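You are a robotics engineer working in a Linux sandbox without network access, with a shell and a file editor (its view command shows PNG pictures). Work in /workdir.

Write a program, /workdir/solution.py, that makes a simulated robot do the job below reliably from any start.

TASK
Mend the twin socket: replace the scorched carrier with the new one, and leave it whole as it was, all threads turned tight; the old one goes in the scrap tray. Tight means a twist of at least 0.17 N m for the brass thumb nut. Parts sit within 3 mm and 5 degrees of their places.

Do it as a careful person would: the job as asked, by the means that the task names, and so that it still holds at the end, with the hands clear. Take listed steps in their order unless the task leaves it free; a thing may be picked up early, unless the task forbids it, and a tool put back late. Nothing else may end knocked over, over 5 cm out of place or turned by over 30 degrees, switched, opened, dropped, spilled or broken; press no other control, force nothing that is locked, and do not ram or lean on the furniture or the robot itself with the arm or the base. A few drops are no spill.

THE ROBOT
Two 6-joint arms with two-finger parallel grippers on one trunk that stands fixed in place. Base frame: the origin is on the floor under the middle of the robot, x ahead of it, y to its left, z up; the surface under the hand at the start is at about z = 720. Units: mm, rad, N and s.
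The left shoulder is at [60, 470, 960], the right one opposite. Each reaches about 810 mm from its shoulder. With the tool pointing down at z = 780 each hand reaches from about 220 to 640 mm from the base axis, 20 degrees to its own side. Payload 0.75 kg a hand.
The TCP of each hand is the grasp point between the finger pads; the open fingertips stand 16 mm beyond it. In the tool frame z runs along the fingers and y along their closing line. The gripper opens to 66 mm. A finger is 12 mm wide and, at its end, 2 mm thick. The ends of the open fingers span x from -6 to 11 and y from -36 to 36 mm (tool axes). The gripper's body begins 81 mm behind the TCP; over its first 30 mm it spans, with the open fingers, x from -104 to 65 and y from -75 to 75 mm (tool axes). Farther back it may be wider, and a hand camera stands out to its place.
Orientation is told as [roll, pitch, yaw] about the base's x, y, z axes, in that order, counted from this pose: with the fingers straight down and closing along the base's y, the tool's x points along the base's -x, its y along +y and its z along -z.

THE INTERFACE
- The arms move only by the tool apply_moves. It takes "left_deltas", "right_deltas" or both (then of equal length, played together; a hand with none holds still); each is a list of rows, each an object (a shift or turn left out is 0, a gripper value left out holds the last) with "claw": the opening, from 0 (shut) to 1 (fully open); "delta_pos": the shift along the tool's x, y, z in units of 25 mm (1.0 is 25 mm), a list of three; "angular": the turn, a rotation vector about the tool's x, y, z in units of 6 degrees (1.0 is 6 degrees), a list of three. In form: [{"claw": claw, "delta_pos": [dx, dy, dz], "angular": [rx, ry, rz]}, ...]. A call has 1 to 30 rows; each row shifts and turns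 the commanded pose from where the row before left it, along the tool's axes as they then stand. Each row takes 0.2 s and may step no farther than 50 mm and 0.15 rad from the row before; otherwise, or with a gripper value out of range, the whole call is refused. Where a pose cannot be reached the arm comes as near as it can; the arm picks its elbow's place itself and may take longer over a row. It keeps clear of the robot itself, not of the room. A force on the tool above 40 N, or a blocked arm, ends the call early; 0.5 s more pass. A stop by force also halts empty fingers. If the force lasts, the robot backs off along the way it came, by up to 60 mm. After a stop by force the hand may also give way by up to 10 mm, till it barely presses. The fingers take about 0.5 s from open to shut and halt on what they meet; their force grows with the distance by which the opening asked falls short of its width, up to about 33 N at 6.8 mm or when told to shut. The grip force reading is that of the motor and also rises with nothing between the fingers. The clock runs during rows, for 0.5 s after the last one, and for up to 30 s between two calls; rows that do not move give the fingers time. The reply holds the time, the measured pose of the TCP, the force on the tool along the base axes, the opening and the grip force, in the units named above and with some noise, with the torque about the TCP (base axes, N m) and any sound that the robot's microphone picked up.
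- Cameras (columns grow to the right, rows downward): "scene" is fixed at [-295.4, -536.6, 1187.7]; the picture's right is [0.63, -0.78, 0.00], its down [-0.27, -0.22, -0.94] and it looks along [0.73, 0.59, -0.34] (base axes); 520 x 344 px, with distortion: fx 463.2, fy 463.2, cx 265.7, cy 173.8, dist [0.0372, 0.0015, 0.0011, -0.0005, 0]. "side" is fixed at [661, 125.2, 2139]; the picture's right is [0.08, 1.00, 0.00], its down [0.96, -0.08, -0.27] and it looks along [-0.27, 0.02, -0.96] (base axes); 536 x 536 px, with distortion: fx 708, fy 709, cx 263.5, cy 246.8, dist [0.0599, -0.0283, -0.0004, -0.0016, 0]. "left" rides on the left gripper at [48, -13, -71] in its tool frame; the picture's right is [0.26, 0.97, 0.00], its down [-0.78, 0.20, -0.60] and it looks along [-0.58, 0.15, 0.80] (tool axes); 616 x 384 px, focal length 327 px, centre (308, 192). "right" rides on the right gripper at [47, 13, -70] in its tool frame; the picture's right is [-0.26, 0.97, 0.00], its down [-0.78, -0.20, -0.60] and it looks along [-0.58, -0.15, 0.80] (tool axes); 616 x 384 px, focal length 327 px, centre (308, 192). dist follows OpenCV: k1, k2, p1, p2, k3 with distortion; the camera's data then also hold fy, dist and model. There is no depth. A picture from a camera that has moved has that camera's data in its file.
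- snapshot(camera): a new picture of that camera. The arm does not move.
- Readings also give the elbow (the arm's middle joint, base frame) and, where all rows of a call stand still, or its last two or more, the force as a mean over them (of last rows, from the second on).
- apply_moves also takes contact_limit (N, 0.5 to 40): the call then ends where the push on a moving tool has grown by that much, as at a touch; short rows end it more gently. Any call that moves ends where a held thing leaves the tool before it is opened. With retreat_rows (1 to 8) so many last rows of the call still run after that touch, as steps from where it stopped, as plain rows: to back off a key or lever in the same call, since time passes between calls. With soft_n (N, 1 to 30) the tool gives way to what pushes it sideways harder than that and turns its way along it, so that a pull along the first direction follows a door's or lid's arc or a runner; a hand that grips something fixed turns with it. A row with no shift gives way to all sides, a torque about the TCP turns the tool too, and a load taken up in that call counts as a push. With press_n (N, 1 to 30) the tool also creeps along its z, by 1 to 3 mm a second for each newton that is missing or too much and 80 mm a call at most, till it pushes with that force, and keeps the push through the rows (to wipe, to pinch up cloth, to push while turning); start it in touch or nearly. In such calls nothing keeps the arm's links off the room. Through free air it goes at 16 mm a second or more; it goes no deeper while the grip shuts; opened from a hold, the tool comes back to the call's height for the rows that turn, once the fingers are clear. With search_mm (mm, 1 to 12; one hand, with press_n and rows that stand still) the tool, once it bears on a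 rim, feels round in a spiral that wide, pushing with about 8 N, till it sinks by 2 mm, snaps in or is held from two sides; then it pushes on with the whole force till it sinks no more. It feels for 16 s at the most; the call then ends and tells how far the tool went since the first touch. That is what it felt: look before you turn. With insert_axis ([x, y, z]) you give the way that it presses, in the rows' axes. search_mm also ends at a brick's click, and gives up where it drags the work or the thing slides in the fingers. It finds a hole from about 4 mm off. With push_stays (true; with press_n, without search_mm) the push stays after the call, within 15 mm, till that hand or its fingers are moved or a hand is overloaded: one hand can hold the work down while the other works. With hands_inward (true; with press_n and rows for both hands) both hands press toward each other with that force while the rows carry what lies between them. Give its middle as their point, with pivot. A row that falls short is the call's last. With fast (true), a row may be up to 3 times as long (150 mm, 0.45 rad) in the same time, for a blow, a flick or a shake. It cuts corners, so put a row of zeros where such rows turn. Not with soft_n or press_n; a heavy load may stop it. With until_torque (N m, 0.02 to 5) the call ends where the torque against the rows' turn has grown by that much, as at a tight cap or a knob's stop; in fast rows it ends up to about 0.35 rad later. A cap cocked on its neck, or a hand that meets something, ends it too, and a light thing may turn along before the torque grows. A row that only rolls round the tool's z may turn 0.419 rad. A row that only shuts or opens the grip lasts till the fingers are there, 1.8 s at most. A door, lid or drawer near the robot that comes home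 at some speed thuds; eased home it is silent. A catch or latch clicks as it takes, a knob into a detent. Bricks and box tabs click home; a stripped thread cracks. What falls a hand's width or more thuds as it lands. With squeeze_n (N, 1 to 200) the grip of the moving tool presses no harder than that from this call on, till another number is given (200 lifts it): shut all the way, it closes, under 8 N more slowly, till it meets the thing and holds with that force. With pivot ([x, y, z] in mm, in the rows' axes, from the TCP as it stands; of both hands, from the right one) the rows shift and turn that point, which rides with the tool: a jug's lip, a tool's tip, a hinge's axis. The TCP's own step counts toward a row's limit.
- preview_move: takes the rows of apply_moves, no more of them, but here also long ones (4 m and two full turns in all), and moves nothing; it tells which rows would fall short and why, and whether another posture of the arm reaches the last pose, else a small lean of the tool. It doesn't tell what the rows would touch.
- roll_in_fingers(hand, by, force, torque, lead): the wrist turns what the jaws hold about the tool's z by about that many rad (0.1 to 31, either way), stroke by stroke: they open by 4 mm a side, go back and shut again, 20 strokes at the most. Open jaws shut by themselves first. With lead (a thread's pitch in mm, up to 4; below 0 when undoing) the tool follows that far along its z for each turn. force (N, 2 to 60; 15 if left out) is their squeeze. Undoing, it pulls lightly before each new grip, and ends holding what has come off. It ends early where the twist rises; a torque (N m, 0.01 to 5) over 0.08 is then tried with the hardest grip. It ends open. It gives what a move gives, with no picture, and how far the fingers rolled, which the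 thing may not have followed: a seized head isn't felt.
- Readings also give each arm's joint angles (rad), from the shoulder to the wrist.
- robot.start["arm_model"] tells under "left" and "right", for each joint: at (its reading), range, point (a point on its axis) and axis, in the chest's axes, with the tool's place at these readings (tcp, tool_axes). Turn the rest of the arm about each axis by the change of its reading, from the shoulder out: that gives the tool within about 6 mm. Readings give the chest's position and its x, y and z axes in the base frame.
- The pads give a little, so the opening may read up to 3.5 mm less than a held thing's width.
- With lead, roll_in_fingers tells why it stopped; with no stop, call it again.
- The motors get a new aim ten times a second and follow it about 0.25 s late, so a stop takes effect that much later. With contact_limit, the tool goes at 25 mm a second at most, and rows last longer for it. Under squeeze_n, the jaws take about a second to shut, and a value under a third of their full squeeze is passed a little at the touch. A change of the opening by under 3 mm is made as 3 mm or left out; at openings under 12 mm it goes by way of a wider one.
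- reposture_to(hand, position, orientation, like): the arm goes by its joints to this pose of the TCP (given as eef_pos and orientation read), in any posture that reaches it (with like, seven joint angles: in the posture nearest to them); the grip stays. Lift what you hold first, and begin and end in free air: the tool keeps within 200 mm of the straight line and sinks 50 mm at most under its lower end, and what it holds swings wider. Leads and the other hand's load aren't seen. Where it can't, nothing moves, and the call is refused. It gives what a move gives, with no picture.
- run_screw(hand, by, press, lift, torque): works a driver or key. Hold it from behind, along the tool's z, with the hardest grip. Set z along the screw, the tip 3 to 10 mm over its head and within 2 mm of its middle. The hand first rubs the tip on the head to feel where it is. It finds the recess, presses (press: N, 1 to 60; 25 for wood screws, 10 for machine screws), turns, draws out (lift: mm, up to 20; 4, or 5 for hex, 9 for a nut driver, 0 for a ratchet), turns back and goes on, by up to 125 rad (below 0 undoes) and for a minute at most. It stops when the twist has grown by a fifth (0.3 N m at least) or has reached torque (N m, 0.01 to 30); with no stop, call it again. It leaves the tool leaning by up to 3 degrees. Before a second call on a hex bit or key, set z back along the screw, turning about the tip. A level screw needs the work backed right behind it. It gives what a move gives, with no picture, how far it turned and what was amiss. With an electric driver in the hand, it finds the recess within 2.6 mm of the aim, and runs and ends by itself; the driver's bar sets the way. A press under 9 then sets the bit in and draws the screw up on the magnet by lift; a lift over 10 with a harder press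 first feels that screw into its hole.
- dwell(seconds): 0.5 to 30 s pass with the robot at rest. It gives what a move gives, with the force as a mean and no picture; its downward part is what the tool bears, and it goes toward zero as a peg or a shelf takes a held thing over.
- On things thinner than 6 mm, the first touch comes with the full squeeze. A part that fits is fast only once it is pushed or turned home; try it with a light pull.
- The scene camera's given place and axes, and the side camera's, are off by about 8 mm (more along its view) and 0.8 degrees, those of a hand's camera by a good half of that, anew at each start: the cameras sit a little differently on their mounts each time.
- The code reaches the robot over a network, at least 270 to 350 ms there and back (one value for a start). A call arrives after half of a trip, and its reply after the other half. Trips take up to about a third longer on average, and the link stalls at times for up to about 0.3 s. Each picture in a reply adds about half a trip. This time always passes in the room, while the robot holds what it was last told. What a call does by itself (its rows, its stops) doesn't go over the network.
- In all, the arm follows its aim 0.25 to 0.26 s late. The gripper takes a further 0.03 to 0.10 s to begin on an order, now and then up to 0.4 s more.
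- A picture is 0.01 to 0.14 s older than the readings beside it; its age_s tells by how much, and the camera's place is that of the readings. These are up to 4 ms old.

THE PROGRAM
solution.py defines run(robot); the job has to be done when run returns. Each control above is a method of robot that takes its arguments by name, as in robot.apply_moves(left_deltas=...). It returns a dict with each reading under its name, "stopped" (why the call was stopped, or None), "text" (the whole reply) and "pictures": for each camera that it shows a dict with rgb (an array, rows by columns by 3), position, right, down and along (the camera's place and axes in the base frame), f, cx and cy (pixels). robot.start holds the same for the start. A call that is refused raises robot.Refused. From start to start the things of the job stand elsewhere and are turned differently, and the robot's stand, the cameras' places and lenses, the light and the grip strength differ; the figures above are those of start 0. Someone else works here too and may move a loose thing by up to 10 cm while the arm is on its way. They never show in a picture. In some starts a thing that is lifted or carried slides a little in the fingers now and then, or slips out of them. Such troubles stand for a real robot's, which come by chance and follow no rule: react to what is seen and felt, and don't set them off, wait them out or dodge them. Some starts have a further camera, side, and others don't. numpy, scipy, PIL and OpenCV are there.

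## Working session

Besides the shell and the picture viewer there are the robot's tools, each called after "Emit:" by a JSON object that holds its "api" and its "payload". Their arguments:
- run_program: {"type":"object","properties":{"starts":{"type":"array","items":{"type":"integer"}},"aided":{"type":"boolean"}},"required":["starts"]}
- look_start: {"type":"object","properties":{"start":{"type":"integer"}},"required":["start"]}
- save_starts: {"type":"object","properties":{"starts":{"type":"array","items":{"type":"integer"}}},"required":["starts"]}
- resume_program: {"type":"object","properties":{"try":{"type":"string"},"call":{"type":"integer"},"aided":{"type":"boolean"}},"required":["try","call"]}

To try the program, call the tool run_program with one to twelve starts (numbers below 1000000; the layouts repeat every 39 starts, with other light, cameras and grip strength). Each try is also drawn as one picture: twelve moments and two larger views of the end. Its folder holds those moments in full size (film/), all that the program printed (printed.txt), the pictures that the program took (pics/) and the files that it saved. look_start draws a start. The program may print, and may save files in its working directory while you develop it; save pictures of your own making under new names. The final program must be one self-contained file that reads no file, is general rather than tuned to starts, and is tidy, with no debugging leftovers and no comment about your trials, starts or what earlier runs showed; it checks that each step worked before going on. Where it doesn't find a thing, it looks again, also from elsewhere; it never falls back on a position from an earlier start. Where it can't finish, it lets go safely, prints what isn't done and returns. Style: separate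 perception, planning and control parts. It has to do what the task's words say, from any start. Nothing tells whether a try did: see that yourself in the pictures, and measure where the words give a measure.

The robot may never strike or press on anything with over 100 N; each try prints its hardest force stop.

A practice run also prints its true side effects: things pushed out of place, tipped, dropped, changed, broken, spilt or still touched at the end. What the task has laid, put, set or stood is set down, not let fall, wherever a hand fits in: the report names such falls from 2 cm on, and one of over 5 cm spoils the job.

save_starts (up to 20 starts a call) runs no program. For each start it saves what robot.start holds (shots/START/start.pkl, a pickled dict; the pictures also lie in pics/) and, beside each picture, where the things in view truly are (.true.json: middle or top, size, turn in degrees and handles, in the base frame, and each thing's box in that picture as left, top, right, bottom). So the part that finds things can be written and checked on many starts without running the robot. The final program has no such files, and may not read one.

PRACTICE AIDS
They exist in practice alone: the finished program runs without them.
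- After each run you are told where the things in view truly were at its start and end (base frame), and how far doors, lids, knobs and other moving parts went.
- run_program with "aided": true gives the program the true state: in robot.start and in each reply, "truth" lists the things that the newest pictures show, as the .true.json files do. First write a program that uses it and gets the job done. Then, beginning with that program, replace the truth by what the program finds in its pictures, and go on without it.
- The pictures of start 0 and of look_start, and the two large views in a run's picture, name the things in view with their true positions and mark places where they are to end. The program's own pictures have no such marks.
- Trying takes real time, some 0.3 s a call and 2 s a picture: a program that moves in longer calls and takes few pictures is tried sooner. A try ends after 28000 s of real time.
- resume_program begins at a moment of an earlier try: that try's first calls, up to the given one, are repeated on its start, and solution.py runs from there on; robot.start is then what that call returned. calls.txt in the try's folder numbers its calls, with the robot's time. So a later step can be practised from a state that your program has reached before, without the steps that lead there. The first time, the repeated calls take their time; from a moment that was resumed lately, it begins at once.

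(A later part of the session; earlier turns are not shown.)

```bash
cd /workdir; cat src/p3_planning* src/p4_control*
```

```text
# ======================================================================================
# Planning
# ======================================================================================

LONGEST_REACH, NUT_REACH = 594., 582.
OUT_OF_REACH = 1e3

# The robot keeps these balls on its hands (centre and radius) off the edge of its stand (x and z).
HAND_BALLS = np.array([(8, 39, -44, 32), (8, -39, -44, 32), (0, 42, -88, 43), (0, -42, -88, 43), (-86, 0, -113, 36), (48, 0, -84, 24)])
STAND_EDGE = np.array([170., 829.])

# Points on the gripper's body and on its camera.
HAND_BODY = np.array(list(itertools.product((-104, -62, -20, 22, 65), (-75, -38, 0, 38, 75), (-81,))) + [(48, 0, -52), (70, 0, -66)])


def rolled(T, angle):
    """The tool pose T after the last joint has turned on by the angle."""
    return T @ level((0, 0, 0), -angle)


def at_height(T, height):
    return shifted(T, UP * (height - T[2, 3]))


class Kinematics:
    """The six moving joints of an arm, in terms of the poses that the robot reads."""
    JOINTS = [0, 1, 3, 4, 5, 6]

    def __init__(self, start, side):
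        model, chest = start['arm_model'][side], pose(start['chest position'], nearest_turn(np.array(start['chest axes']).T))
        self.zero = np.array(model['at'])[self.JOINTS]
        self.points = apply(chest, model['point'])[self.JOINTS]
        self.axes = unit(np.array(model['axis']) @ chest[:3, :3].T)[self.JOINTS]
        self.tool = chest @ pose(model['tcp'], nearest_turn(np.array(model['tool_axes']).T))
        self.shoulder, elbow, wrist = self.points[[1, 2, 4]]
        self.length, self.hand_length = norm(elbow - self.shoulder) + norm(wrist - elbow), norm(self.tool[:3, 3] - wrist)

    def forward(self, joints):
        """The tool's pose, and how it follows each joint."""
        T, points, axes = np.eye(4), [], []
        for point, axis, angle in zip(self.points, self.axes, joints - self.zero):
            points.append(apply(T, point))
            axes.append(T[:3, :3] @ axis)
            R = turn(axis * angle)
            T = T @ pose(point - R @ point, R)
        T = T @ self.tool
        return T, np.c_[np.cross(axes, T[:3, 3] - points), axes].T

    def solve(self, T, joints):
        """The joint angles for the pose T that are next to the given ones."""
        weights = np.repeat([1., 200.], 3)
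        for _ in range(50):
            reached, J = self.forward(joints)
            miss, J = gap(reached, T) * weights, J * weights[:, None]
            if np.abs(miss).max() < 1e-3:
                break
            step = np.linalg.solve(J.T @ J + np.eye(6), J.T @ miss)
            joints = joints + step / max(1, np.abs(step).max() / .3)
        return joints

    def wrist(self, T):
        """The way from the shoulder to the wrist."""
        return T[..., :3, 3] - self.hand_length * T[..., :3, 2] - self.shoulder

    def reach(self, joints):
        """How far out the wrist is."""
        return norm(self.wrist(self.forward(joints)[0])[:2])

    def posture(self, T):
        """The wrist's distance from the shoulder, its bend and the hand's roll, for one pose or many."""
        wrist, fingers, closing = self.wrist(T), T[..., :3, 2], T[..., :3, 1]
        slope = np.arccos(np.minimum(norm(wrist) / self.length, 1)) - np.arcsin(unit(wrist)[..., 2])
        forearm = unit(wrist * [1, 1, 0]) * np.cos(slope)[..., None] - UP * np.sin(slope)[..., None]
        hinge = np.cross(forearm, fingers)
        bend = np.arctan2((hinge * unit(np.cross(UP, wrist))).sum(-1), (forearm * fingers).sum(-1))
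        return norm(wrist), bend, np.arctan2((np.cross(closing, hinge) * fingers).sum(-1), (hinge * closing).sum(-1))

    def within_reach(self, T):
        wrist = self.wrist(T)
        return shifted(T, -unit(wrist) * max(0, norm(wrist) - LONGEST_REACH - 5))

    def path(self, A, B, step):
        """Poses along the straight way from A to B that keep the hand's roll within its range."""
        first, last = self.posture(A)[2], self.posture(B)[2]
        way = gap(rolled(A, -first), rolled(B, -last))
        count = int(np.ceil(max(norm(way[:3]) / step, norm(way[3:]) / .09, abs(last - first) / .11, 1)))
        shares = np.arange(1, count + 1) / count
        if count > 1:
            shares = np.r_[.35 / count, shares[:-1], 1 - .3 / count, 1]
        return [self.within_reach(rolled(stepped(rolled(A, -first), way * share), first + (last - first) * share))
                for share in shares]


def grasps(part):
    """The tool's possible poses in the part's frame, and what their leans cost."""
    poses, costs = [], []
    for yaw, lean in itertools.product(part.turns, part.leans):
        R = turn(UP * yaw) @ FINGERS_DOWN @ turn(Y * lean)
        grasp = pose(-R[:, 2] * (FINGERTIP - 6), R)
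        poses.append(shifted(grasp, UP * (part.tip_height - apply(grasp, FINGER_PIECES[0])[:, 2].min())))
        costs.append((lean / part.easy_lean) ** 2 * (1 if lean > 0 else 3))
    return np.array(poses), np.array(costs)


def opening_for(part, grasp):
    """The fingers open no wider than they must, for the part may have close neighbours."""
    return min(part.opening, np.abs(grasp[:2, 1]) @ part.size[:2] + 14)


def touches(part):
    """The tool's poses in the part's frame with the shut fingertips on the middle of its top, and what their leans cost."""
    poses, costs = [], []
    for yaw, lean in itertools.product(np.radians(range(0, 360, 30)), np.radians([-45, -20, 0, 20, 35])):
        R = turn(UP * yaw) @ FINGERS_DOWN @ turn(Y * lean)
        tips = np.array(FINGER_PIECES[0]) @ R.T
        poses.append(pose(UP * part.size[2] - tips[tips[:, 2].argmin()], R))
        costs.append((lean / .35) ** 2)
    return np.array(poses), np.array(costs)


def tips_up(part, hold):
    """Whether a fallen part comes nearer to upright when a hand that has this hold on it leans over the other way."""
    return hold[2, 2] > -.87 and (part.attitude == 2 or (part.attitude == 1 and hold[0, 2] < 0))


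def hold_on_table(part):
    """The tool's pose in the frame of the part that it holds, with no more lean than the table leaves room for."""
    holds = [pose(rotation=turn(Y * angle)) @ inverse(part.local) for angle in np.radians(sorted(range(-40, 41, 2), key=abs))]
    return next((hold for hold in holds if apply(hold, HAND_BODY)[:, 2].min() > 8), holds[0])


def hand_points(opening):
    finger = np.vstack(FINGER_PIECES + [[(12, 13, -10), (-11, 13, -10)]]) + Y * opening / 2
    return np.vstack([HAND_BODY, finger, finger * [1, -1, 1]])


class Planner:
    """Chooses arms, grasps, places to put things down, and heights to travel at.

    An option is a cost, an arm and a grasp. clutter and unsure tell where the table is taken and where it may
    end; relief is the height that the body of a hand must keep above, and hazard tells how deep in tall things a cell lies.
    """

    def __init__(self, scene, arms):
        self.scene, self.arms = scene, arms
        self.clutter, self.unsure, self.relief, self.hazard = np.zeros((4, *TableMap.POINTS.shape[:2]), np.float32)
        self.distance = {arm: norm(TableMap.POINTS - arm.kinematics.shoulder[:2]) for arm in arms}
        self.range = np.minimum(*self.distance.values()) < 660

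    def map_table(self, views):
        """Notes what is bare table: the seen, plain stretch between the things of the job. What stands beyond may be tall."""
        table, standing = TableMap(views, TABLE + 3), self.scene.standing()
        corners = np.vstack([part.corners(part.T)[:, :2] for part in standing])
        front, x = corners[:, 0].min(), TableMap.POINTS[..., 0]
        front = min(front - 15, table.near_edge(front, corners[:, 1]) + 20)
        hull = cv2.convexHull(np.stack(TableMap.cells(np.r_[corners, corners * [0, 1] + [front, 0]])[::-1], -1))
        beyond = TableMap.distances(cv2.fillConvexPoly(np.zeros(x.shape, np.uint8), hull, 1))
        strange = (cv2.blur(table.kinds[..., STRANGE], (3, 3)) > .5) & (x > front)
        strange |= (TableMap.distances(strange) < 15) & (table.kinds[..., SHADE] < .6 * np.median(table.kinds[beyond == 0, SHADE]))
        foreign = strange & (beyond > 15) & (TableMap.distances(table.kinds[..., GREENISH] > .5) > 9)
        foreign &= ~np.any([TableMap.covered(part, part.T, 45) for part in standing], axis=0)
        tall = np.maximum.accumulate(cv2.blur(np.float32(foreign), (9, 9)) > .3, axis=0)
        self.hazard = np.maximum(50 - TableMap.distances(tall) + TableMap.distances(~tall), 0)
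        self.clutter = np.float32(strange | (self.hazard > 18) | (x < max(front, STAND_EDGE[0] + 30)))
        self.unsure = np.float32(.3 * ~table.seen + np.minimum(beyond / 90, 2))
        self.relief = TABLE + 20 * (TableMap.distances(strange) < 20) + 300 * (self.hazard > 0)
        self.range &= ~tall

    def avoid(self, part, T):
        self.clutter[TableMap.covered(part, T, 5)] = 1

    def strain(self, arm, tools, part, apart=()):
        """What it costs to have the tool at each of these poses, working on the part among the others."""
        read = arm.eye.as_read(tools)
        distance, bend, roll = arm.kinematics.posture(read)
        points, balls = (local @ np.swapaxes(T[..., :3, :3], -1, -2) + T[..., None, :3, 3]
                         for local, T in ((hand_points(part.opening), tools), (HAND_BALLS[:, :3], read)))
        room = np.minimum((norm(np.maximum(balls[..., ::2] - STAND_EDGE, 0)) - HAND_BALLS[:, 3]).min(-1),
                          (points[..., ::2] - STAND_EDGE).max(-1).min(-1) - 2)
        cost = sum(np.maximum(excess, 0) ** 2 for excess in ((distance - 520) / 30, (.7 - bend) / .2, (15 - room) / 4)) + .05 * roll ** 2
        barred = (distance > LONGEST_REACH - 5) | (bend < .15) | (bend > 2.1) | (np.abs(roll) > 2.8) | (room < 0)
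        if self.scene.block not in apart:
            body = points[..., :len(HAND_BODY), :]
            cells = TableMap.cells(body)
            cost = cost + ((body[..., 2] < self.relief[cells]) * (30 + self.hazard[cells])).max(-1)
        for other in self.scene.standing():
            if other not in apart:
                local = np.abs(apply(inverse(other.T), points))
                cost = cost + 30 * (local < [other.size[0] / 2 + 8, other.size[1] / 2 + 8, other.height + 8]).all(-1).any(-1)
        return cost + OUT_OF_REACH * barred

    def options(self, part, onto=None, goals=()):
        """The options for holding a part, each with its cost for setting the part at the best of the goals."""
        poses, costs = grasps(part)
        options = []
        for arm in self.arms:
            strain = 0 if onto is None else self.strain(arm, np.array(goals)[:, None] @ poses, part, [part.root, onto.root]).min(0)
            options += [(cost, arm, grasp) for cost, grasp in zip(costs + strain, poses)]
        return sorted(options, key=lambda option: option[0])

    def grasp(self, part, options=None):
        """The best of the options when the cost of taking the part from where it is now is added."""
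        priced = []
        for (cost, arm, grasp), skew in itertools.product(options or self.options(part), part.skews if part.loose else [0.]):
            grasp = level((0, 0, 0), skew) @ grasp
            cost += 10 * abs(skew) + 5 * sum(np.allclose(grasp, failed) for failed in part.failed_grasps)
            priced.append((cost + self.strain(arm, part.T @ grasp, part, [part.root]), arm, grasp))
        return min(priced, key=lambda option: option[0])

    def drag(self, part):
        """For a part that no hand can grip where it lies: a cost, an arm, a touch on the part, and the way to drag it."""
        (poses, costs), holds, choices = touches(part), grasps(part)[0], []
        for yaw, length in itertools.product(np.radians(range(0, 360, 30)), (40, 70, 100)):
            shift = turn(UP * yaw) @ X * length
            goal = shifted(part.T, shift)
            later = min(100, *(self.strain(arm, goal @ holds, part, [part]).min() for arm in self.arms))
            crowding = 100 * self.taken(part)[TableMap.covered(part, goal, 8) & ~TableMap.covered(part, part.T, 8)].mean()
            for arm in self.arms:
                strain = costs + sum(self.strain(arm, T @ poses, part, [part]) for T in (part.T, goal))
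                choices.append((strain.min() + later + crowding + length / 10, arm, poses[strain.argmin()], shift))
        return min(choices, key=lambda choice: choice[0])

    def seat(self, arm, part, onto, seats):
        """Of equal seats for a held part, the one that suits the arm best and has the camera look toward what it goes onto."""
        tools = onto.T @ np.array(seats) @ inverse(part.local)
        facing_away = np.maximum(((onto.T[:2, 3] - tools[:, :2, 3]) * tools[:, :2, 0]).sum(1), 0)
        return seats[(self.strain(arm, tools, part, [onto.root]) + facing_away / 30).argmin()]

    def taken(self, part):
        """The cells of the table that are not free for a part."""
        taken = self.clutter.copy()
        for other in self.scene.standing():
            taken[TableMap.covered(other, other.T, 12) & (other is not part)] = 1
        return taken

    def free_places(self, part, preference):
        """The places on the table that suit a part best, and their costs; preference is an added cost for each cell."""
        taken, places, costs = self.taken(part), [], []
        for turned in np.radians(np.arange(-180, 180, 30)):
            yaw, cost = yaw_of(part.T) + turned, preference + .1 * turned ** 2
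            for grid, margin, weight in ((taken, 7, 1500), (taken, 18, 60), (taken, 40, 15), (self.unsure, 12, 50)):
                size = np.array(part.size[:2]) + 2 * margin + [0, 8]
                stamp = TableMap.stamp(size, yaw, norm(size) / 2)
                cost = cost + weight * cv2.filter2D(grid, -1, stamp / stamp.sum(), borderType=cv2.BORDER_REPLICATE)
            cost, points = cost[::4, ::4].ravel(), TableMap.POINTS[::4, ::4].reshape(-1, 2)
            for cell in np.argsort(cost)[:400]:
                places.append(level(np.r_[points[cell], TABLE], yaw))
                costs.append(cost[cell])
        return np.array(places), np.array(costs)

    def parking(self, arm, part, onward=(), worth=OUT_OF_REACH):
        """A free place for a held part. It may cost so much more if one of the onward options can take the part from there.

        Without any, the stretch that both arms reach is rather kept free for what has to change hands.
        """
        def stretch(arm):
            return np.maximum((self.distance[arm] - 580) / 25, 0) ** 2

        onward = [option for option in onward if option[0] < min(onward[0][0] + 15, OUT_OF_REACH)]
        preference = stretch(arm) + norm(TableMap.POINTS - part.T[:2, 3]) / 250 + ((TableMap.POINTS[..., 0] - 340) / 70) ** 2
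        if onward:
            preference += np.min([stretch(taker) for taker in {option[1] for option in onward}], axis=0).clip(0, worth)
        else:
            preference += np.clip((620 + part.size[0] / 2 - np.maximum(*self.distance.values())) / 10, 0, 3 + part.size[0] / 20)
< truncated lines 265-272 >
...th)
        return places[costs.argmin()]

    def travel_height(self, arm, goal):
        """The tool's lowest height that takes the hand and its load over all on the way."""
        way = np.array([arm.T] + [arm.eye.true(T) for T in arm.kinematics.path(arm.read, arm.eye.as_read(goal), 20.)])
        radius, below, load = 55., FINGERTIP + 12, arm.held
        if load is not None:
            radius = max(radius, norm(np.array(load.size[:2])) / 2 + 15)
            below = max(-(way[:, 2, :3] @ load.corners(load.local).T).min(), FINGERTIP)
        body = 15 - (way[:, 2, :3] @ HAND_BODY.T).min()
        height = TABLE + 15 + max(below, body)
        for other in self.scene.standing():
            outside = np.abs(apply(inverse(other.T), way[:, :3, 3])[:, :2]) - np.array(other.size[:2]) / 2
            for within, depth in ((radius, below), (170, body)):
                if norm(np.maximum(outside, 0)).min() < within:
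                    height = max(height, other.T[2, 3] + other.height + depth)
        return height + 10

    def nut_arm(self, nut, shift=np.zeros(3)):
        """The arm that is nearest to a nut's stud, and its wrist's distance when it works there."""
        tool = shifted(self.scene.block.T @ nut.seat @ pose(UP * 45, FINGERS_DOWN), shift)
        return min(((arm, norm(arm.kinematics.wrist(arm.eye.as_read(tool)))) for arm in self.arms), key=lambda pair: pair[1])

    def socket_cost(self, shift):
        """What it costs to work on the socket once it has been slid by so much."""
        scene = self.scene
        short = max(self.nut_arm(nut, shift)[1] for nut in scene.nuts) - (NUT_REACH - 10)
        worst = max(self.options(part, scene.block, [shifted(part.T, shift)])[0][0]
                    for part in [scene.cover, scene.old] + scene.bars if part.root is scene.block)
        return 10 * max(short, 0) + 5 * worst

    def socket_shift(self):
        """The slide, if any is called for, that best brings all of the socket within reach."""
        block = self.scene.block
        if self.socket_cost(np.zeros(3)) < 100:
            return np.zeros(3)
        taken = self.clutter + self.unsure >= 1
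        for other in self.scene.standing():
            taken |= TableMap.covered(other, other.T, 10)
        taken &= ~TableMap.covered(block, block.T, 22)

        def cost(shift):
            return norm(shift) + self.socket_cost(shift) + .3 * taken[TableMap.covered(block, shifted(block.T, shift), 5)].sum()
        return min((turn(UP * yaw) @ X * length for yaw in np.radians(range(0, 360, 20)) for length in range(10, 130, 8)), key=cost)

    def beside(self, arm, tool, across):
        """The better of the two poses that lie so far to either side of a tool pose."""
        return min((shifted(tool, side * across) for side in (-1, 1)),
                   key=lambda T: self.strain(arm, T, arm.held) + .01 * norm(arm.kinematics.wrist(T)))

    def close_viewpoint(self, part):
        """An arm, and a tool pose from which its camera sees a part on the table closely and from the side."""
        choices = []
        for arm, yaw in itertools.product(self.arms, (*part.turns, np.pi / 2, -np.pi / 2)):
            goal = on_table(part.T) @ level((0, 0, 0), yaw) @ pose((-35, 0, part.T[2, 3] - TABLE + 65), FINGERS_DOWN)
            choices.append((self.strain(arm, goal, part) + 8 * (yaw not in part.turns), arm, goal))
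        cost, arm, goal = min(choices, key=lambda choice: choice[0])
        return arm, goal if cost < 30 else self.viewpoint(arm, part.T[:3, 3], 880)

    @staticmethod
    def viewpoint(arm, point, height):
        """A tool pose at that height from which the camera looks at the point."""
        way = (point - arm.kinematics.shoulder) * [1, 1, 0]
        position = arm.kinematics.shoulder * [1, 1, 0] + unit(way) * np.clip(norm(way) - 45, 170, 500) + UP * height
        return level(position, np.arctan2(way[1], way[0])) @ pose(rotation=FINGERS_DOWN)

# ======================================================================================
# Control
# ======================================================================================

FULL_OPENING = 66.
HARDEST_GRIP = 200.
JOINT_JERK = np.array([.8, 1.2, 1., 2.5, 2.5, 2.5]) * 1e-3


class Link:
    """The robot and its latest readings."""

    def __init__(self, robot):
        self.robot, self.readings = robot, robot.start

    def call(self, control, **arguments):
        try:
            reply = getattr(self.robot, control)(**arguments)
        except self.robot.Refused as refusal:
            raise Trouble(f'a call was refused: {refusal}')
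        if 'time_s' in reply:
            self.readings = reply
        return reply


class JointLag:
    """How far each joint's command must lead it to move it back (first row) or forth (second row).

    Friction holds a joint still between the two. The shoulder's lag grows with the arm's reach.
    """
    BASE = np.array([[-1.8, -2, -13, -3, -3, -2.5], [1.8, 7, .5, 3, 3, 2.5]]) * 1e-3
    PER_MM = np.array([[0, -88, 0, 0, 0, 0], [0, -24, 0, 0, 0, 0]]) * 1e-6
    GAIN = np.array([.1, .4, .3, .05, .15, 0])

    def __init__(self):
        self.learned = np.zeros((2, 6))

    def band(self, reach):
        """The middle and the half width of the band."""
        back, forth = self.BASE + self.PER_MM * reach + self.learned
        return (back + forth) / 2, np.maximum((forth - back) / 2, .0015)

    def learn(self, reach, ways, moved, lag):
        """Only a joint that has come some way shows its lag."""
        middle, half = self.band(reach)
        surplus = np.clip(lag - middle - ways * half, -.012, .012)
        self.learned += np.array([ways < 0, ways > 0]) * (moved * ways > .012) * self.GAIN * surplus


class Arm:
    """Moves one arm. Goals are true poses; the eye turns them into the poses that the robot reads."""

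    def __init__(self, link, side):
        self.link, self.side = link, side
        self.kinematics, self.lag = Kinematics(link.readings, side), JointLag()
        self.eye = Eye(link.readings['pictures'][side], self.read, self.width)
        self.command, self.staleness = self.read, np.inf
        self.held, self.gripping = None, False

    def reading(self, name):
        return self.link.readings[f'{self.side}_{name}']

    @property
    def read(self):
        return pose(self.reading('eef_pos'), Rotation.from_euler('xyz', self.reading('orientation')).as_matrix() @ FINGERS_DOWN)

    @property
    def T(self):
        return self.eye.true(self.read)

    @property
    def width(self):
        return self.reading('gripper_width')

    @property
    def twist(self):
        """The torque against a clockwise turn of the hand."""
        return self.reading('moment')[2]

    @property
    def joints(self):
        return self.kinematics.solve(self.read, np.array(self.reading('joint angles'))[Kinematics.JOINTS])

    @property
    def at_ease(self):
        """The command that holds the hand where it is, without pushing."""
        joints = self.joints
        return self.kinematics.forward(joints + self.lag.band(self.kinematics.reach(joints))[0])[0]

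    def look(self):
        return self.eye.view(self.link.call('snapshot', camera=self.side)['pictures'][self.side], self.width)

    def grip(self, opening, squeeze=HARDEST_GRIP):
        self.link.call('apply_moves', **{f'{self.side}_deltas': [{'claw': opening / FULL_OPENING}]}, squeeze_n=squeeze)
        self.gripping = opening == 0

    def renew_command(self, stale=0):
        """Commands outright the pose that the hand is in, for the sum of the steps strays a little with each call."""
        if self.staleness >= stale:
            command, self.staleness = self.at_ease, 0
            orientation = Rotation.from_matrix(command[:3, :3] @ FINGERS_DOWN).as_euler('xyz')
            try:
                self.link.call('reposture_to', hand=self.side, position=command[:3, 3].tolist(),
                               orientation=orientation.tolist(), like=self.reading('joint angles'))
                self.command = command
            except Trouble:
                self.send([command])

    def send(self, commands, **options):
        """Plays commanded poses; tells whether they were ended by a stop that the options ask for."""
        rows = []
        for command in commands:
            step = offset(self.command, command)
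            most = .41 if norm(step[:5]) < 1e-6 else .145
            count = int(np.ceil(max(norm(step[:3]) / 45, norm(step[3:]) / most, 1e-9)))
            for left in range(count, 0, -1):
                part = np.round(offset(self.command, command) / left, 9)
                rows.append({'delta_pos': (part[:3] / 25).tolist(), 'angular': (part[3:] / np.radians(6)).tolist()})
                self.command = nudged(self.command, part)
                self.staleness += norm(part[:3]) / 50
        for first in range(0, len(rows), 30):
            self.staleness += 1
            stopped = self.link.call('apply_moves', **{f'{self.side}_deltas': rows[first:first + 30]}, **options)['stopped']
            if stopped:
                self.command = self.read
                self.renew_command()
                if not options:
                    raise Trouble(stopped)
                return True
        return False

    def drive(self, commands):
        """Plays commanded joint angles."""
        self.send([self.kinematics.forward(joints)[0] for joints in commands])

    def follow(self, postures, free=True):
        """Goes through joint postures, leading each joint by its lag; free is whether the hand touches nothing."""
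        before = self.joints
        ways, last, commands = np.zeros(6), before.copy(), []
        for joints in postures:
            moves = np.abs(joints - last) > .002
            ways[moves], last[moves] = np.sign(joints - last)[moves], joints[moves]
            middle, half = self.lag.band(self.kinematics.reach(joints))
            commands.append(joints + middle + half * ways)
        self.drive(commands + commands[-1:])
        if free:
            after = self.joints
            self.lag.learn(self.kinematics.reach(after), ways, after - before, commands[-1] - after)

    def line(self, goal, step=25., free=True, push=0.):
        """Goes straight to the goal; to bear on something, it aims lower all the way by the push."""
        self.renew_command(stale=9)
        postures = [self.joints]
        for T in self.kinematics.path(self.read, self.eye.as_read(goal), step):
            postures.append(self.kinematics.solve(shifted(T, -UP * push), postures[-1]))
        self.follow(postures[1:], free)

    def settle(self, goal, across=.7, upward=1.5, tilt=.02, yaw=.012, tries=5):
        """Works off what is left of the way to the goal, moving as few joints as will do."""
        weights, extra = 1 / np.array([across, across, upward, tilt, tilt, yaw]), np.zeros((2, 6))
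        for _ in range(tries):
            self.renew_command(stale=4)
            miss, joints = gap(self.read, self.eye.as_read(goal)) * weights, self.joints
            if max(norm(miss[:2]), np.abs(miss[2:]).max()) < 1:
                return
            J, options = self.kinematics.forward(joints)[1] * weights[:, None], []
            for use in list(itertools.product((0, 1), repeat=6))[1:]:
                step = np.linalg.lstsq(J * use, miss, rcond=1e-9)[0] * use
                options.append((np.sum((J @ step - miss) ** 2) + np.sum((J * use * JOINT_JERK) ** 2), step))
            step = min(options, key=lambda option: option[0])[1]
            step *= min(1, .03 / np.abs(step).max())
            middle, half = self.lag.band(self.kinematics.reach(joints))
            sides = np.array([step < 0, step > 0])
            self.drive([joints + step + middle + np.sign(step) * half + (extra * sides).sum(0)] * 3 + [joints + step + middle])
            extra += sides * .6 * np.clip(joints + step - self.joints, -.004, .004)

    def goto(self, goal, **tolerances):
        if norm(gap(self.T, goal) * [1, 1, 1, 100, 100, 100]) > 4:
            self.line(goal, 12.)
        self.settle(goal, **tolerances)

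    def swung(self, T, by):
        """The joint angles after the shoulder alone has lifted the hand from the pose T."""
        joints = self.kinematics.solve(self.eye.as_read(T), self.joints)
        return joints + np.eye(6)[1] * by / self.kinematics.forward(joints)[1][2, 1]

    def poised(self, goal, height):
        """The pose from which a dip of that height ends at the goal."""
        return self.eye.true(self.kinematics.forward(self.swung(goal, height))[0])

    def dip(self, by):
        """Goes down by the shoulder alone, on an arc that no other joint's lag disturbs."""
        self.follow([self.swung(self.T, -way) for way in np.arange(1, 5) * by / 4], free=False)

    def stir(self, centre, inner, outer, push=4.):
        """Bears lightly on what holds the hand up and moves it round the centre in a widening spiral."""
        joints = self.swung(at_height(centre, self.T[2, 3]), -push)
        middle, half = self.lag.band(self.kinematics.reach(joints))
        pushing, levers = joints + middle + half * [0, 1, .6, 0, 0, 0], norm(self.kinematics.forward(joints)[1][:2].T)
        commands = []
        for row, radius in enumerate(np.linspace(inner, outer, 20)):
            angle = row * 2 * np.pi / 6.5
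            sideways, outward = (radius / levers[[0, 4]] + half[[0, 4]]) * [np.cos(angle), np.sin(angle)]
            commands.append(pushing + [sideways, 0, 0, 0, outward, sideways + .018 * np.sin(1.6 * angle)])
        self.drive(commands + [pushing])

    def rise(self, by, step=8., free=True):
        goal = shifted(self.T, UP * by)
        self.line(goal, step, free)
        if goal[2, 3] - self.T[2, 3] > 4:
            self.line(goal, step)

    def travel(self, goal, height):
        """Goes to the goal, crossing over at that height or more."""
        if height > self.T[2, 3] + 3:
            self.rise(height - self.T[2, 3], 20.)
        self.line(at_height(goal, max(goal[2, 3], height)), 30.)
        if height > goal[2, 3] + 3:
            self.line(goal, 15.)

    def lower(self, goal, beyond, step=4.):
        """Goes down to a little beyond the goal unless something holds the hand up; returns its height over the goal."""
        aim = left = self.T[2, 3] - goal[2, 3]
        while aim > -beyond:
            aim = max(aim - step, -beyond)
            self.line(shifted(goal, UP * aim), 3., free=False)
            before, left = left, self.T[2, 3] - goal[2, 3]
            if left - aim > 2.5 and before - left < step / 2:
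                break
        return left

    def roll(self, to, step=.4, **options):
        """Turns the last joint alone."""
        angle = to - self.kinematics.posture(self.command)[2]
        count = max(1, int(np.ceil(abs(angle) / step)))
        return self.send([rolled(self.command, angle * (index + 1) / count) for index in range(count)], **options)
```

```bash
cd /workdir; wc src/*; head -c 29000 src/p5_job*
```

```text
  108   333  2610 src/p0_geometry.py
  284  1854 14554 src/p1_tracker.py
  446  2970 22929 src/p2_scene.py
  338  2475 19521 src/p3_planning.py
  237  1196 11013 src/p4_control.py
  606  3153 27977 src/p5_job.py
 2019 11981 98604 total
# ======================================================================================
# The job
# ======================================================================================

STROKE = 1.5 * np.pi
THREAD_LENGTH, PITCH = 6., 1.
RISE = PITCH * STROKE / (2 * np.pi)
SEATED_TWIST, SLIP_TWIST, FINAL_TWIST = .15, .31, .35  # the wrist's reading includes up to 0.12 N m of its own friction
NUT_STIFFNESS = 1.5  # N m for each rad, at the most
NUDGES = [(0, 0), (0, 0), (0, 1), (0, -1), (1.2, 0), (-1.2, 0)]


def is_tight(twists):
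    """Whether a row of readings shows the final twist, or a twist at which the hardest grip begins to slip."""
    return np.mean(twists[-2:]) >= FINAL_TWIST or max(twists) >= max(SLIP_TWIST, twists[-1] + .1)


def between_jaws(local):
    """A part's pose in the tool frame once the jaws have centred it."""
    up, across = unit(local[:3, 2] * [1, 0, 1]), Y * (1 if local[1, 1] >= 0 else -1)
    return pose(local[:3, 3] * [1, 0, 1], np.c_[np.cross(across, up), across, up])


class Handler:
    """Finds, takes and places parts."""

    def __init__(self, robot):
        self.link = Link(robot)
        self.arms = [Arm(self.link, side) for side in ('left', 'right')]
        self.scene = Scene([arm.eye for arm in self.arms])
        self.planner = Planner(self.scene, self.arms)
        self.working = None

    # ---- moving about

    def withdraw(self, arm):
        rest = pose((280, .9 * arm.kinematics.shoulder[1], 1000), FINGERS_DOWN)
        arm.travel(rest, self.planner.travel_height(arm, rest))

    def go(self, arm, goal):
        if self.working not in (None, arm):
            self.withdraw(self.working)
        self.working = arm
        arm.travel(goal, self.planner.travel_height(arm, goal))

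    # ---- looking

    def view_from(self, arm, goal):
        self.go(arm, goal)
        view, load = arm.look(), arm.held
        if load is not None:
            corners = load.corners(load.local)
            view.mask(apply(arm.eye.mount, np.r_[corners, corners + load.local[:3, 2] * load.height]))
        return view

    def spot(self, views, part, where, dropped):
        """Searches views for a part in those cells, and strikes off the ones where a close look shows something else."""
        for _ in range(3):
            if not self.scene.search(views, part, where, dropped):
                break
            if not isinstance(part, SmallPart) or self.inspect(part):
                return True
            where &= norm(TableMap.POINTS - part.T[:2, 3]) > 22
        return False

    def sweep(self, missing, dropped=False):
        """Looks over the whole table, from new places each round, till the parts are found; returns the views."""
        views, where = [], self.planner.range.copy()
        for middle, yaw in ((20, 0), (-60, .5), (100, -.5)):
            for arm, x in itertools.product(self.arms, (160, 260, 360, 450)):
                place = level((x, middle + .53 * arm.kinematics.shoulder[1], 1060), yaw)
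                views.append(self.view_from(arm, place @ pose(rotation=FINGERS_DOWN)))
            missing = [part for part in missing if not self.spot(views, part, where, dropped)]
            if not missing:
                return views
        raise DeadEnd(f'the {missing[0].name} was not found')

    def survey(self):
        """Finds the socket, the tray and the new carrier, and maps the table around them."""
        scene = self.scene
        for arm in sorted(self.arms, key=lambda arm: abs(arm.T[1, 3])):
            self.withdraw(arm)
        views = self.sweep([scene.block, scene.tray, scene.new])
        for arm in self.arms[::-1]:
            views.append(self.view_from(arm, self.planner.viewpoint(arm, scene.block.T[:3, 3], 950)))
            scene.track(views[-1], scene.block) or scene.search(views[-1:], scene.block, self.planner.range)
        self.planner.map_table(views)

    def find(self, arm, part, dropped=False):
        """Looks round the place where a part was last, ever wider, till it shows. A load hides what is straight below."""
        views, place, dropped = [], part.T[:3, 3], dropped or part.attitude is not None
        near = self.planner.range & (norm(TableMap.POINTS - place[:2]) < 140)
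        rounds = [(930, [(0, 0)]), (980, [(-80, 0), (30, 80), (30, -80)]), (1050, [(-120, 130), (-120, -130), (60, 0)])]
        for height, shifts in rounds[arm.held is not None:]:
            views += [self.view_from(arm, self.planner.viewpoint(arm, place + np.r_[shift, 0], height)) for shift in shifts]
            if self.spot(views, part, near, dropped):
                return
        self.sweep([part], dropped=True)

    def inspect(self, part):
        """Takes a close look at which way up a small part lies; tells whether it is there."""
        arm, goal = self.planner.close_viewpoint(part)
        return self.scene.identify(self.view_from(arm, goal), part)

    def check_seated(self, arm, view, part, doubt):
        """Measures a part in its seat; if it does not show there, finds out whether it has got somewhere else."""
        if self.scene.measure(view, part, doubt):
            return
        onto, seat = part.parent, part.local
        self.scene.lay(part, part.T, spread(30, 1, 1, 30))
        self.find(arm, part, dropped=True)
        self.scene.track(self.working.look(), onto.root)
        if part.attitude is None and norm(gap(onto.T @ seat, part.T)[:2]) < 8:
            part.parent, part.local = onto, seat
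        raise Trouble(f'the {part.name} did not show in its seat')

    def observe(self, arm, part):
        """Takes a picture and corrects the poses of the hand's load, the part and what the part rides on."""
        view, root, before = arm.look(), part.root, part.root.T
        if arm.held is not None:
            self.check_load(arm, view)
        if not self.scene.track(view, root):
            self.find(arm, root)
            raise Trouble(f'the {root.name} was not where it had been')
        if norm(gap(before, root.T) * [1, 1, 1, 0, 0, min(root.size[0], 100)]) > 30:
            raise Trouble(f'the {root.name} has moved')
        return view

    def check_grip(self, arm):
        """Notices an empty hand, and finds what it has lost."""
        part = arm.held
        if part is not None and arm.width < part.size[1] - 4:
            arm.held = None
            self.scene.lay(part, on_table(part.T), spread(30, 1, 1, 30))
            arm.grip(FULL_OPENING)
            self.find(arm, part, dropped=True)
            raise Trouble(f'the {part.name} has slipped out')

    def check_load(self, arm, view):
        """Measures how the held part sits in the fingers."""
        self.check_grip(arm)
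        part = arm.held
        part.local = between_jaws(part.local)
        if not self.scene.measure(view, part, spread((2, .6), 2, (1, 3), 1)):
            self.scene.measure(view, part, spread((6, .6), 5, (1, 12), 1))

    # ---- taking

    def reach_for(self, arm, part, grasp):
        """Brings the open fingers round a part."""
        above = UP * (part.size[2] - part.tip_height + 5)
        self.go(arm, shifted(part.T @ grasp, above + UP * 30))
        arm.grip(opening_for(part, grasp))
        self.observe(arm, part)
        arm.goto(shifted(part.T @ grasp, above), across=1.5)
        self.observe(arm, part)
        arm.goto(shifted(part.T @ grasp, above), across=.7)
        if arm.lower(part.T @ grasp, beyond=0, step=8.) > 4:
            arm.rise(15)
            raise Trouble(f'the fingers did not get round the {part.name}')
        arm.settle(part.T @ grasp, across=.7, upward=.8)

    def shut_on(self, arm, part, squeeze):
        arm.grip(0, squeeze)
        if abs(arm.width - part.size[1] + 1) > 3.5:
            arm.grip(part.opening)
            raise Trouble(f'the fingers did not shut on the {part.name}')

    def lift(self, arm, part):
        """Grips the part that the fingers are round, and draws it straight out of its seat."""
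        self.shut_on(arm, part, part.squeeze)
        height = 12 if part.parent is None else part.depth + 8
        if part.parent is not None:
            self.scene.loosen(part.root, spread(1.5, 0, 0, 1))
        part.local, part.parent, arm.held = between_jaws(inverse(arm.T) @ part.T), arm, part
        arm.rise(height, step=3., free=False)
        self.check_load(arm, arm.look())

    def take(self, part, arm, grasp):
        if len(part.failed_grasps) >= 3 and self.drag(part):
            raise Trouble(f'the {part.name} had to be dragged clear')
        part.failed_grasps.append(grasp)
        self.reach_for(arm, part, grasp)
        self.lift(arm, part)
        part.failed_grasps.clear()

    def drag(self, part):
        """Draws a part toward where it can be gripped, with the shut fingertips on its top; tells whether a hand could do that."""
        if not part.loose:
            return False
        cost, arm, touch, shift = self.planner.drag(part)
        if cost >= OUT_OF_REACH:
            return False
        part.failed_grasps.clear()
        self.go(arm, shifted(part.T @ touch, UP * 40))
        arm.grip(part.opening)
        self.observe(arm, part)
        arm.grip(0, part.squeeze)
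        arm.goto(shifted(part.T @ touch, UP * 8), across=1.5)
        arm.lower(part.T @ touch, beyond=12, step=3.)
        start = arm.T
        arm.line(shifted(start, shift), 5., free=False, push=6.)
        self.scene.lay(part, shifted(part.T, gap(start, arm.T)[:3] * [1, 1, 0]), spread(8, .2, .3, 10))
        arm.rise(40)
        arm.grip(part.opening)
        self.observe(arm, part)
        return True

    def require_reach(self, arm, goal):
        """A load that has slid in the fingers may put the hand's goal out of reach."""
        if self.planner.strain(arm, goal, arm.held) >= OUT_OF_REACH:
            raise Trouble(f'the {arm.held.name} has shifted in the fingers')

    def holder(self, part):
        return next((arm for arm in self.arms if arm.held is part), None)

    # ---- placing

    def let_go(self, arm):
        part = arm.held
        arm.renew_command()
        arm.grip(min(part.size[1] + 15, part.opening))
        arm.held = None
        arm.rise(part.size[2] - part.tip_height + 15, step=5.)

    def set_down(self, arm, place, leeway=6.):
        """Lowers the held part onto a level surface; tells whether that was as low as expected."""
        goal = place @ hold_on_table(arm.held)
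        self.require_reach(arm, goal)
        arm.goto(shifted(goal, UP * (leeway + 2)), across=2.5, upward=2.5, yaw=.05)
        return arm.lower(goal, beyond=12) < leeway

    def park(self, part, onward=(), worth=OUT_OF_REACH):
        """Puts a part on a free place of the table, from where it can go on by one of those options."""
        arm = self.holder(part)
        if arm is None:
            cost, arm, grasp = self.planner.grasp(part)
            if cost >= OUT_OF_REACH and part.parent is self.scene.old:
                return self.park(part.parent)
            if cost >= OUT_OF_REACH:
                if self.drag(part):
                    return
                raise DeadEnd(f'the {part.name} is out of reach')
            self.take(part, arm, grasp)
        place = self.planner.parking(arm, part, onward, worth)
        self.go(arm, shifted(place @ hold_on_table(part), UP * 20))
        self.check_load(arm, arm.look())
        if not self.set_down(arm, place):
            self.planner.avoid(part, place)
            raise Trouble(f'something is in the way of the {part.name}')
        self.scene.lay(part, on_table(part.T), spread(2, .2, .3, 2))
        self.let_go(arm)
        if part.attitude is None:
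            self.observe(arm, part)

    def stand_up(self, part):
        """Turns a fallen part back up, a quarter turn at a time, by a grip that leans one way and is set down leaning the other."""
        def tipping():
            return [option for option in self.planner.options(part) if tips_up(part, option[2])]

        for attempt in range(8):
            if part.attitude == 0 and self.holder(part) is None:
                part.lie(None)
                self.inspect(part)
            if part.attitude is None:
                return
            if self.holder(part) is None:
                cost, arm, grasp = self.planner.grasp(part, tipping())
                if cost < 20 + 10 * attempt:
                    self.take(part, arm, grasp)
            if self.holder(part) and tips_up(part, inverse(part.local)):
                part.local = part.local @ level((0, 0, 0), np.pi * (part.local[2, 0] > 0))
                part.lie(part.attitude - 1)
            self.park(part, tipping(), 40)
        raise DeadEnd(f'the {part.name} cannot be stood up')

    def fetch(self, part, onto, seats):
        """Gets a part into a hand that can bring it to one of the seats, by way of the table if need be."""
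        self.stand_up(part)
        goals = [onto.T @ seat for seat in seats]
        for attempt in range(5):
            options = self.planner.options(part, onto, goals)
            if options[0][0] >= OUT_OF_REACH:
                break
            if self.holder(part) is None:
                cost, arm, grasp = self.planner.grasp(part, options)
                if cost < min(OUT_OF_REACH, options[0][0] + self.planner.grasp(part)[0] + 10 * 3 ** attempt):
                    self.take(part, arm, grasp)
            arm = self.holder(part)
            if arm and part.held_well and self.planner.strain(arm, np.array(goals) @ inverse(part.local), part).min() < OUT_OF_REACH:
                return arm
            self.park(part, options)
        raise DeadEnd(f'no hand can bring the {part.name} to the {onto.name}')

    def look_past(self, arm, onto, seat, height):
        """Looks at a seat from beside it, where the load hides less, and then brings the load that high over it."""
        part = arm.held
        above = shifted(onto.T @ seat @ inverse(part.local), UP * (height + 2))
        self.go(arm, self.planner.beside(arm, above, (onto.T @ seat)[:3, 1] * part.aside))
        self.observe(arm, onto)
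        arm.line(shifted(onto.T @ seat @ inverse(part.local), UP * height), 12.)

    def aim(self, arm, onto, seat):
        """Holds the load just over its seat, looking and correcting in turn; returns the tool's goal."""
        part = arm.held
        for _ in range(0 if part is self.scene.cover else 3):
            view = self.observe(arm, onto)
            if onto.parent is not None:
                self.scene.measure(view, onto, spread(.6, .2, .2, 1))
            self.require_reach(arm, onto.T @ seat @ inverse(part.local))
            above = arm.poised(shifted(onto.T @ seat @ inverse(part.local), UP * part.depth), 3.5)
            if norm(gap(arm.T, above) * [1, 1, .3, 30, 30, 30]) < 2.5:
                break
            arm.goto(above, across=1.)
        return onto.T @ seat @ inverse(part.local)

    def pass_rim(self, arm, rim):
        """Works the load past a rim that may hold it up with the tool at that pose; tells whether it is past."""
        arm.goto(arm.poised(rim, 3.5), across=.5, yaw=.008)
        arm.dip(arm.T[2, 3] - rim[2, 3] + 4.5)
        caught = max(arm.T[2, 3], rim[2, 3] - .2)
        for radii in ((.6, 2.), (2., 3.4)):
            if arm.T[2, 3] > caught - 1.8:
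                arm.stir(rim, *radii)
        return arm.T[2, 3] <= caught - 1.8

    def sink_home(self, arm, goal):
        """Lowers the load the rest of the way, stirring it if an end stays up; tells whether it is home."""
        slack = arm.held.slack
        arm.lower(at_height(arm.T, goal[2, 3]), beyond=4)
        for radii in ((.6, 2.), (1.5, 3.)):
            if arm.T[2, 3] > goal[2, 3] + slack / 2:
                arm.stir(goal, *radii)
        return arm.T[2, 3] < goal[2, 3] + slack

    def insert(self, arm, onto, seats):
        """Sets the held part into its seat and lets go."""
        part = arm.held
        seat = self.planner.seat(arm, part, onto, seats)
        self.go(arm, shifted(onto.T @ seat @ inverse(part.local), UP * (part.depth + 15)))
        for nudge in NUDGES:
            if part.aside:
                self.look_past(arm, onto, seat, part.depth + 10)
            goal = self.aim(arm, onto, shifted(seat, np.r_[nudge, 0]))
            self.scene.loosen(onto.root, spread(1, 0, 0, .5))
            if all(self.pass_rim(arm, shifted(goal, UP * rim)) for rim in part.rims) and self.sink_home(arm, goal):
                part.parent, part.local = onto, seat
                self.let_go(arm)
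                return seat
            arm.rise(goal[2, 3] + part.depth + 6 - arm.T[2, 3], step=4., free=False)
            if not part.held_well:
                break
        raise Trouble(f'the {part.name} did not go in')

    def fit(self, part, onto, seats):
        """Brings a part into its seat, and checks that it sits there."""
        arm = self.fetch(part, onto, seats)
        seat = self.insert(arm, onto, seats)
        self.check_seated(arm, self.observe(arm, onto), part, spread(1.5, 3, 4, 2))
        miss = offset(seat, part.local)
        if norm(miss[:3]) > 2.5 or norm(miss[3:]) > max(.07, 3 / part.size[0]):
            raise Trouble(f'the {part.name} is not right in its seat')
        part.local = level(part.local[:3, 3] * [1, 1, 0] + seat[2, 3] * UP, yaw_of(part.local))


class Job(Handler):
    """The steps of the repair."""

    def __init__(self, robot):
        super().__init__(robot)
        self.pushed = np.zeros(6)

    def steps(self):
        scene = self.scene
        both_ways = [scene.old.seat, scene.old.seat @ level((0, 0, 0), np.pi)]
        return ([('find the parts', self.survey), ('bring the socket within reach', self.slide_near)]
                + [('take off a thumb nut', partial(self.unscrew, nut)) for nut in scene.nuts]
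                + [('take off the cover', partial(self.park, scene.cover)),
                   ('take out the scorched carrier', self.take_out),
                   ('seat the new carrier', partial(self.fit, scene.new, scene.block, both_ways))]
                + [('move a contact bar', partial(self.move_bar, bar)) for bar in scene.bars]
                + [('put the scorched carrier in the tray', self.scrap),
                   ('put the cover on', partial(self.fit, scene.cover, scene.block, [scene.cover.seat]))]
                + [('screw a thumb nut on', partial(self.screw_on, nut)) for nut in scene.nuts]
                + [('slide the socket back', self.slide_back)])

    # ---- carriers and bars

    def take_out(self):
        """Puts the scorched carrier down, if possible where the hand that reaches the tray can take it."""
        old, tray = self.scene.old, self.scene.tray
        self.park(old, self.planner.options(old, tray, [tray.T @ seat for seat in tray.seats]), 6)

    def move_bar(self, bar):
        """The bar gets the same place in the socket as it had."""
        new = self.scene.new
        self.fit(bar, new, [level((0, 0, 0), np.pi * (new.local[0, 0] < 0)) @ bar.seat])

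    def scrap(self):
        old, tray = self.scene.old, self.scene.tray
        arm = self.fetch(old, tray, tray.seats)
        seat = self.planner.seat(arm, old, tray, tray.seats)
        self.look_past(arm, tray, seat, 90)
        if not self.set_down(arm, tray.T @ seat, leeway=14.):
            raise Trouble('the scorched carrier did not get down into the tray')
        self.scene.lay(old, shifted(on_table(old.T), UP * TRAY_FLOOR), spread(3, 2, 2, 3))
        self.let_go(arm)
        arm.rise(50, step=20.)
        view = arm.look()
        for part in (tray, old):
            self.scene.track(view, part) or self.find(arm, part, dropped=part is old)
        if np.any(np.abs(apply(inverse(tray.T), old.corners(old.T))[:, :2]) > np.array(tray.size[:2]) / 2 + 5):
            raise Trouble('the scorched carrier is not in the tray')
        old.local, old.parent = inverse(tray.T) @ old.T, tray

    # ---- the socket's place

    @contextmanager
    def pushing(self):
        """Adds up how far the hands have moved the socket, so that this can be undone."""
        before = self.scene.block.T
        try:
            yield
        finally:
            self.pushed += gap(before, self.scene.block.T)

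    def slide(self, handle, goal):
        """Slides the socket over the table to the goal, by one of its parts; tells whether a hand could do that."""
        block = self.scene.block
        cost, arm, grasp = self.planner.grasp(handle, self.planner.options(handle, block, [goal @ handle.local]))
        if cost >= OUT_OF_REACH or handle.parent is not block:
            return False
        self.reach_for(arm, handle, grasp)
        with self.pushing():
            self.shut_on(arm, handle, HARDEST_GRIP)
            held = inverse(arm.T) @ block.T
            try:
                arm.line(goal @ inverse(held), 4., free=False)
            finally:
                self.scene.lay(block, on_table(arm.T @ held), spread(5, .2, .2, 8))
            arm.renew_command()
            arm.grip(handle.opening)
            arm.rise(handle.size[2] + 10)
            self.observe(arm, block)
        return True

    def slide_near(self):
        """Slides the socket to where the hands can work on all of it, if it is not there."""
        block = self.scene.block
        for _ in range(3):
            goal = shifted(block.T, self.planner.socket_shift())
            if norm(gap(block.T, goal)) < 1:
                return
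            if not self.slide(self.scene.cover, goal):
                for nut in self.scene.nuts:
                    self.slide(nut, shifted(block.T, gap(block.T @ nut.seat, goal @ nut.seat)[:3]))

    def slide_back(self):
        """Slides the socket back to its place, or as far toward it as the hands reach."""
        way = -self.pushed * [1, 1, 0, 0, 0, 1]
        if norm(way[:2]) > 20 or abs(way[5]) > .25:
            slid = any(self.slide(self.scene.cover, stepped(self.scene.block.T, share * way)) for share in (1, .7, .4))
            if not slid and norm(way[:2]) > 50:
                raise DeadEnd('its place is out of reach')

    # ---- thumb nuts

    def nut_arm(self, nut):
        """The arm that turns this nut."""
        if self.planner.nut_arm(nut)[1] > NUT_REACH + 6:
            self.slide_near()
        arm, distance = self.planner.nut_arm(nut)
        if distance > LONGEST_REACH:
            raise DeadEnd('a thumb nut is out of reach')
        return arm

    def nut_height(self, arm, nut):
        """How far a nut on its stud stands above the cover."""
        with self.pushing():
            view = self.observe(arm, nut)
        self.check_seated(arm, view, nut, spread(.4, 3, .5, .1))
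        height = nut.local[2, 3] - nut.seat[2, 3]
        nut.local = shifted(nut.seat, UP * height)
        return height

    def straddle(self, arm, nut, roll):
        """Brings the fingers round a nut on its stud, with the last joint at roll."""
        grasp = pose(UP * (nut.tip_height + FINGERTIP), FINGERS_DOWN)
        self.reach_for(arm, nut, rolled(grasp, roll - arm.kinematics.posture(arm.eye.as_read(nut.T @ grasp))[2]))

    def grip_nut(self, arm, nut, roll):
        """Takes a fresh grip on the nut that the fingers are round."""
        arm.roll(roll)
        arm.settle(at_height(arm.T, nut.T[2, 3] + nut.tip_height + FINGERTIP), across=1., upward=1.)
        self.shut_on(arm, nut, HARDEST_GRIP)

    def stroke(self, arm, nut, way, **options):
        """Turns a nut up (way 1) or down (way -1) by one stroke; tells whether it came to a stop."""
        self.grip_nut(arm, nut, -way * STROKE / 2)
        stopped = arm.roll(way * STROKE / 2, **options)
        arm.grip(nut.opening)
        height = nut.local[2, 3] - nut.seat[2, 3] + way * RISE
        nut.local = shifted(nut.seat, UP * np.clip(height, 0, THREAD_LENGTH))
        return stopped

    def wrench(self, arm, nut, way):
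        """Turns a nut while pressing down, so that the socket does not turn along; tells whether it has come tight.

        Upward it only breaks the nut loose. Downward it goes in ever smaller steps as the twist rises.
        """
        roll, twists = -way * STROKE / 2, [0., 0.]
        self.grip_nut(arm, nut, roll)
        arm.renew_command()
        arm.dip(6)
        if way > 0:
            arm.roll(roll + 1.2, step=.08)
        while way < 0 and roll > -STROKE / 2 and not is_tight(twists) and arm.width > nut.size[1] - 3:
            roll -= np.clip((FINAL_TWIST + .05 - twists[-1]) / NUT_STIFFNESS, .03, .2)
            arm.roll(roll, step=.1)
            twists.append(arm.twist)
        arm.renew_command()
        arm.grip(nut.opening)
        self.scene.loosen(self.scene.block, spread(2, 0, 0, 3))
        return is_tight(twists)

    def unscrew(self, nut):
        if self.holder(nut) is None and nut.parent is not None:
            arm = self.nut_arm(nut)
            self.straddle(arm, nut, -STROKE / 2)
            for _ in range(5):
                height = self.nut_height(arm, nut)
                if height > THREAD_LENGTH - .6:
                    break
                if height < 1:
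                    self.wrench(arm, nut, 1)
                for _ in range(int(np.ceil((THREAD_LENGTH - height) / RISE))):
                    self.stroke(arm, nut, 1)
            else:
                raise Trouble('a thumb nut does not come up')
            self.stroke(arm, nut, 1)
            self.grip_nut(arm, nut, 0)
            self.lift(arm, nut)
        self.park(nut)

    def screw_on(self, nut):
        """Sets a nut on its stud, runs it down the thread and turns it tight."""
        arm = self.nut_arm(nut)
        if nut.parent is not self.scene.block:
            self.fit(nut, self.scene.block, [nut.seat @ level(UP * THREAD_LENGTH, yaw) for yaw in Nut.turns])
        self.straddle(arm, nut, STROKE / 2)
        for _ in range(10):
            height = self.nut_height(arm, nut)
            free = min(int((height - .45) / RISE), 4)
            strokes = (self.stroke(arm, nut, -1, step=.4 if height - index * RISE > 2.5 else .2, until_torque=SEATED_TWIST)
                       for index in range(free))
            if (any(strokes) or free < 4) and self.wrench(arm, nut, -1):
                if self.nut_height(arm, nut) > 1.8:
                    raise DeadEnd('a thumb nut has jammed above its seat')
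                return arm.rise(25)
        raise Trouble('a thumb nut does not come tight')

    # ---- running the steps

    def recover(self):
        """After a mishap, frees a hand that grips something fixed, and looks for what it may have lost."""
        arm = self.working
        if arm is not None and arm.held is None and arm.gripping:
            arm.renew_command()
            arm.grip(min(arm.width + 12, FULL_OPENING))
        elif arm is not None:
            self.check_grip(arm)

    def carry_out(self, step):
        """Repeats a step from the state that it has left till it works; a fit that breaks down counts as a trouble."""
        for attempt in range(10):
            try:
                if attempt:
                    self.recover()
                return step()
            except (Trouble, ValueError, cv2.error) as trouble:
                print(f'Trying again: {trouble}.')
        raise DeadEnd('it did not work after several tries')

    def clear_hand(self, arm):
        self.recover()
        if arm.held is not None:
            self.park(arm.held)
        self.withdraw(arm)

    def finish(self):
        """Puts down whatever a hand still holds, and draws both hands back."""
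        for arm in self.arms:
            with suppress(DeadEnd):
                self.carry_out(partial(self.clear_hand, arm))


def run(robot):
    job = Job(robot)
    steps = job.steps()
    for index, (name, step) in enumerate(steps):
        try:
            job.carry_out(step)
        except DeadEnd as reason:
            print(f'Cannot {name}: {reason}. Not done: ' + '; '.join(name for name, _ in steps[index:]))
            break
    job.finish()
```

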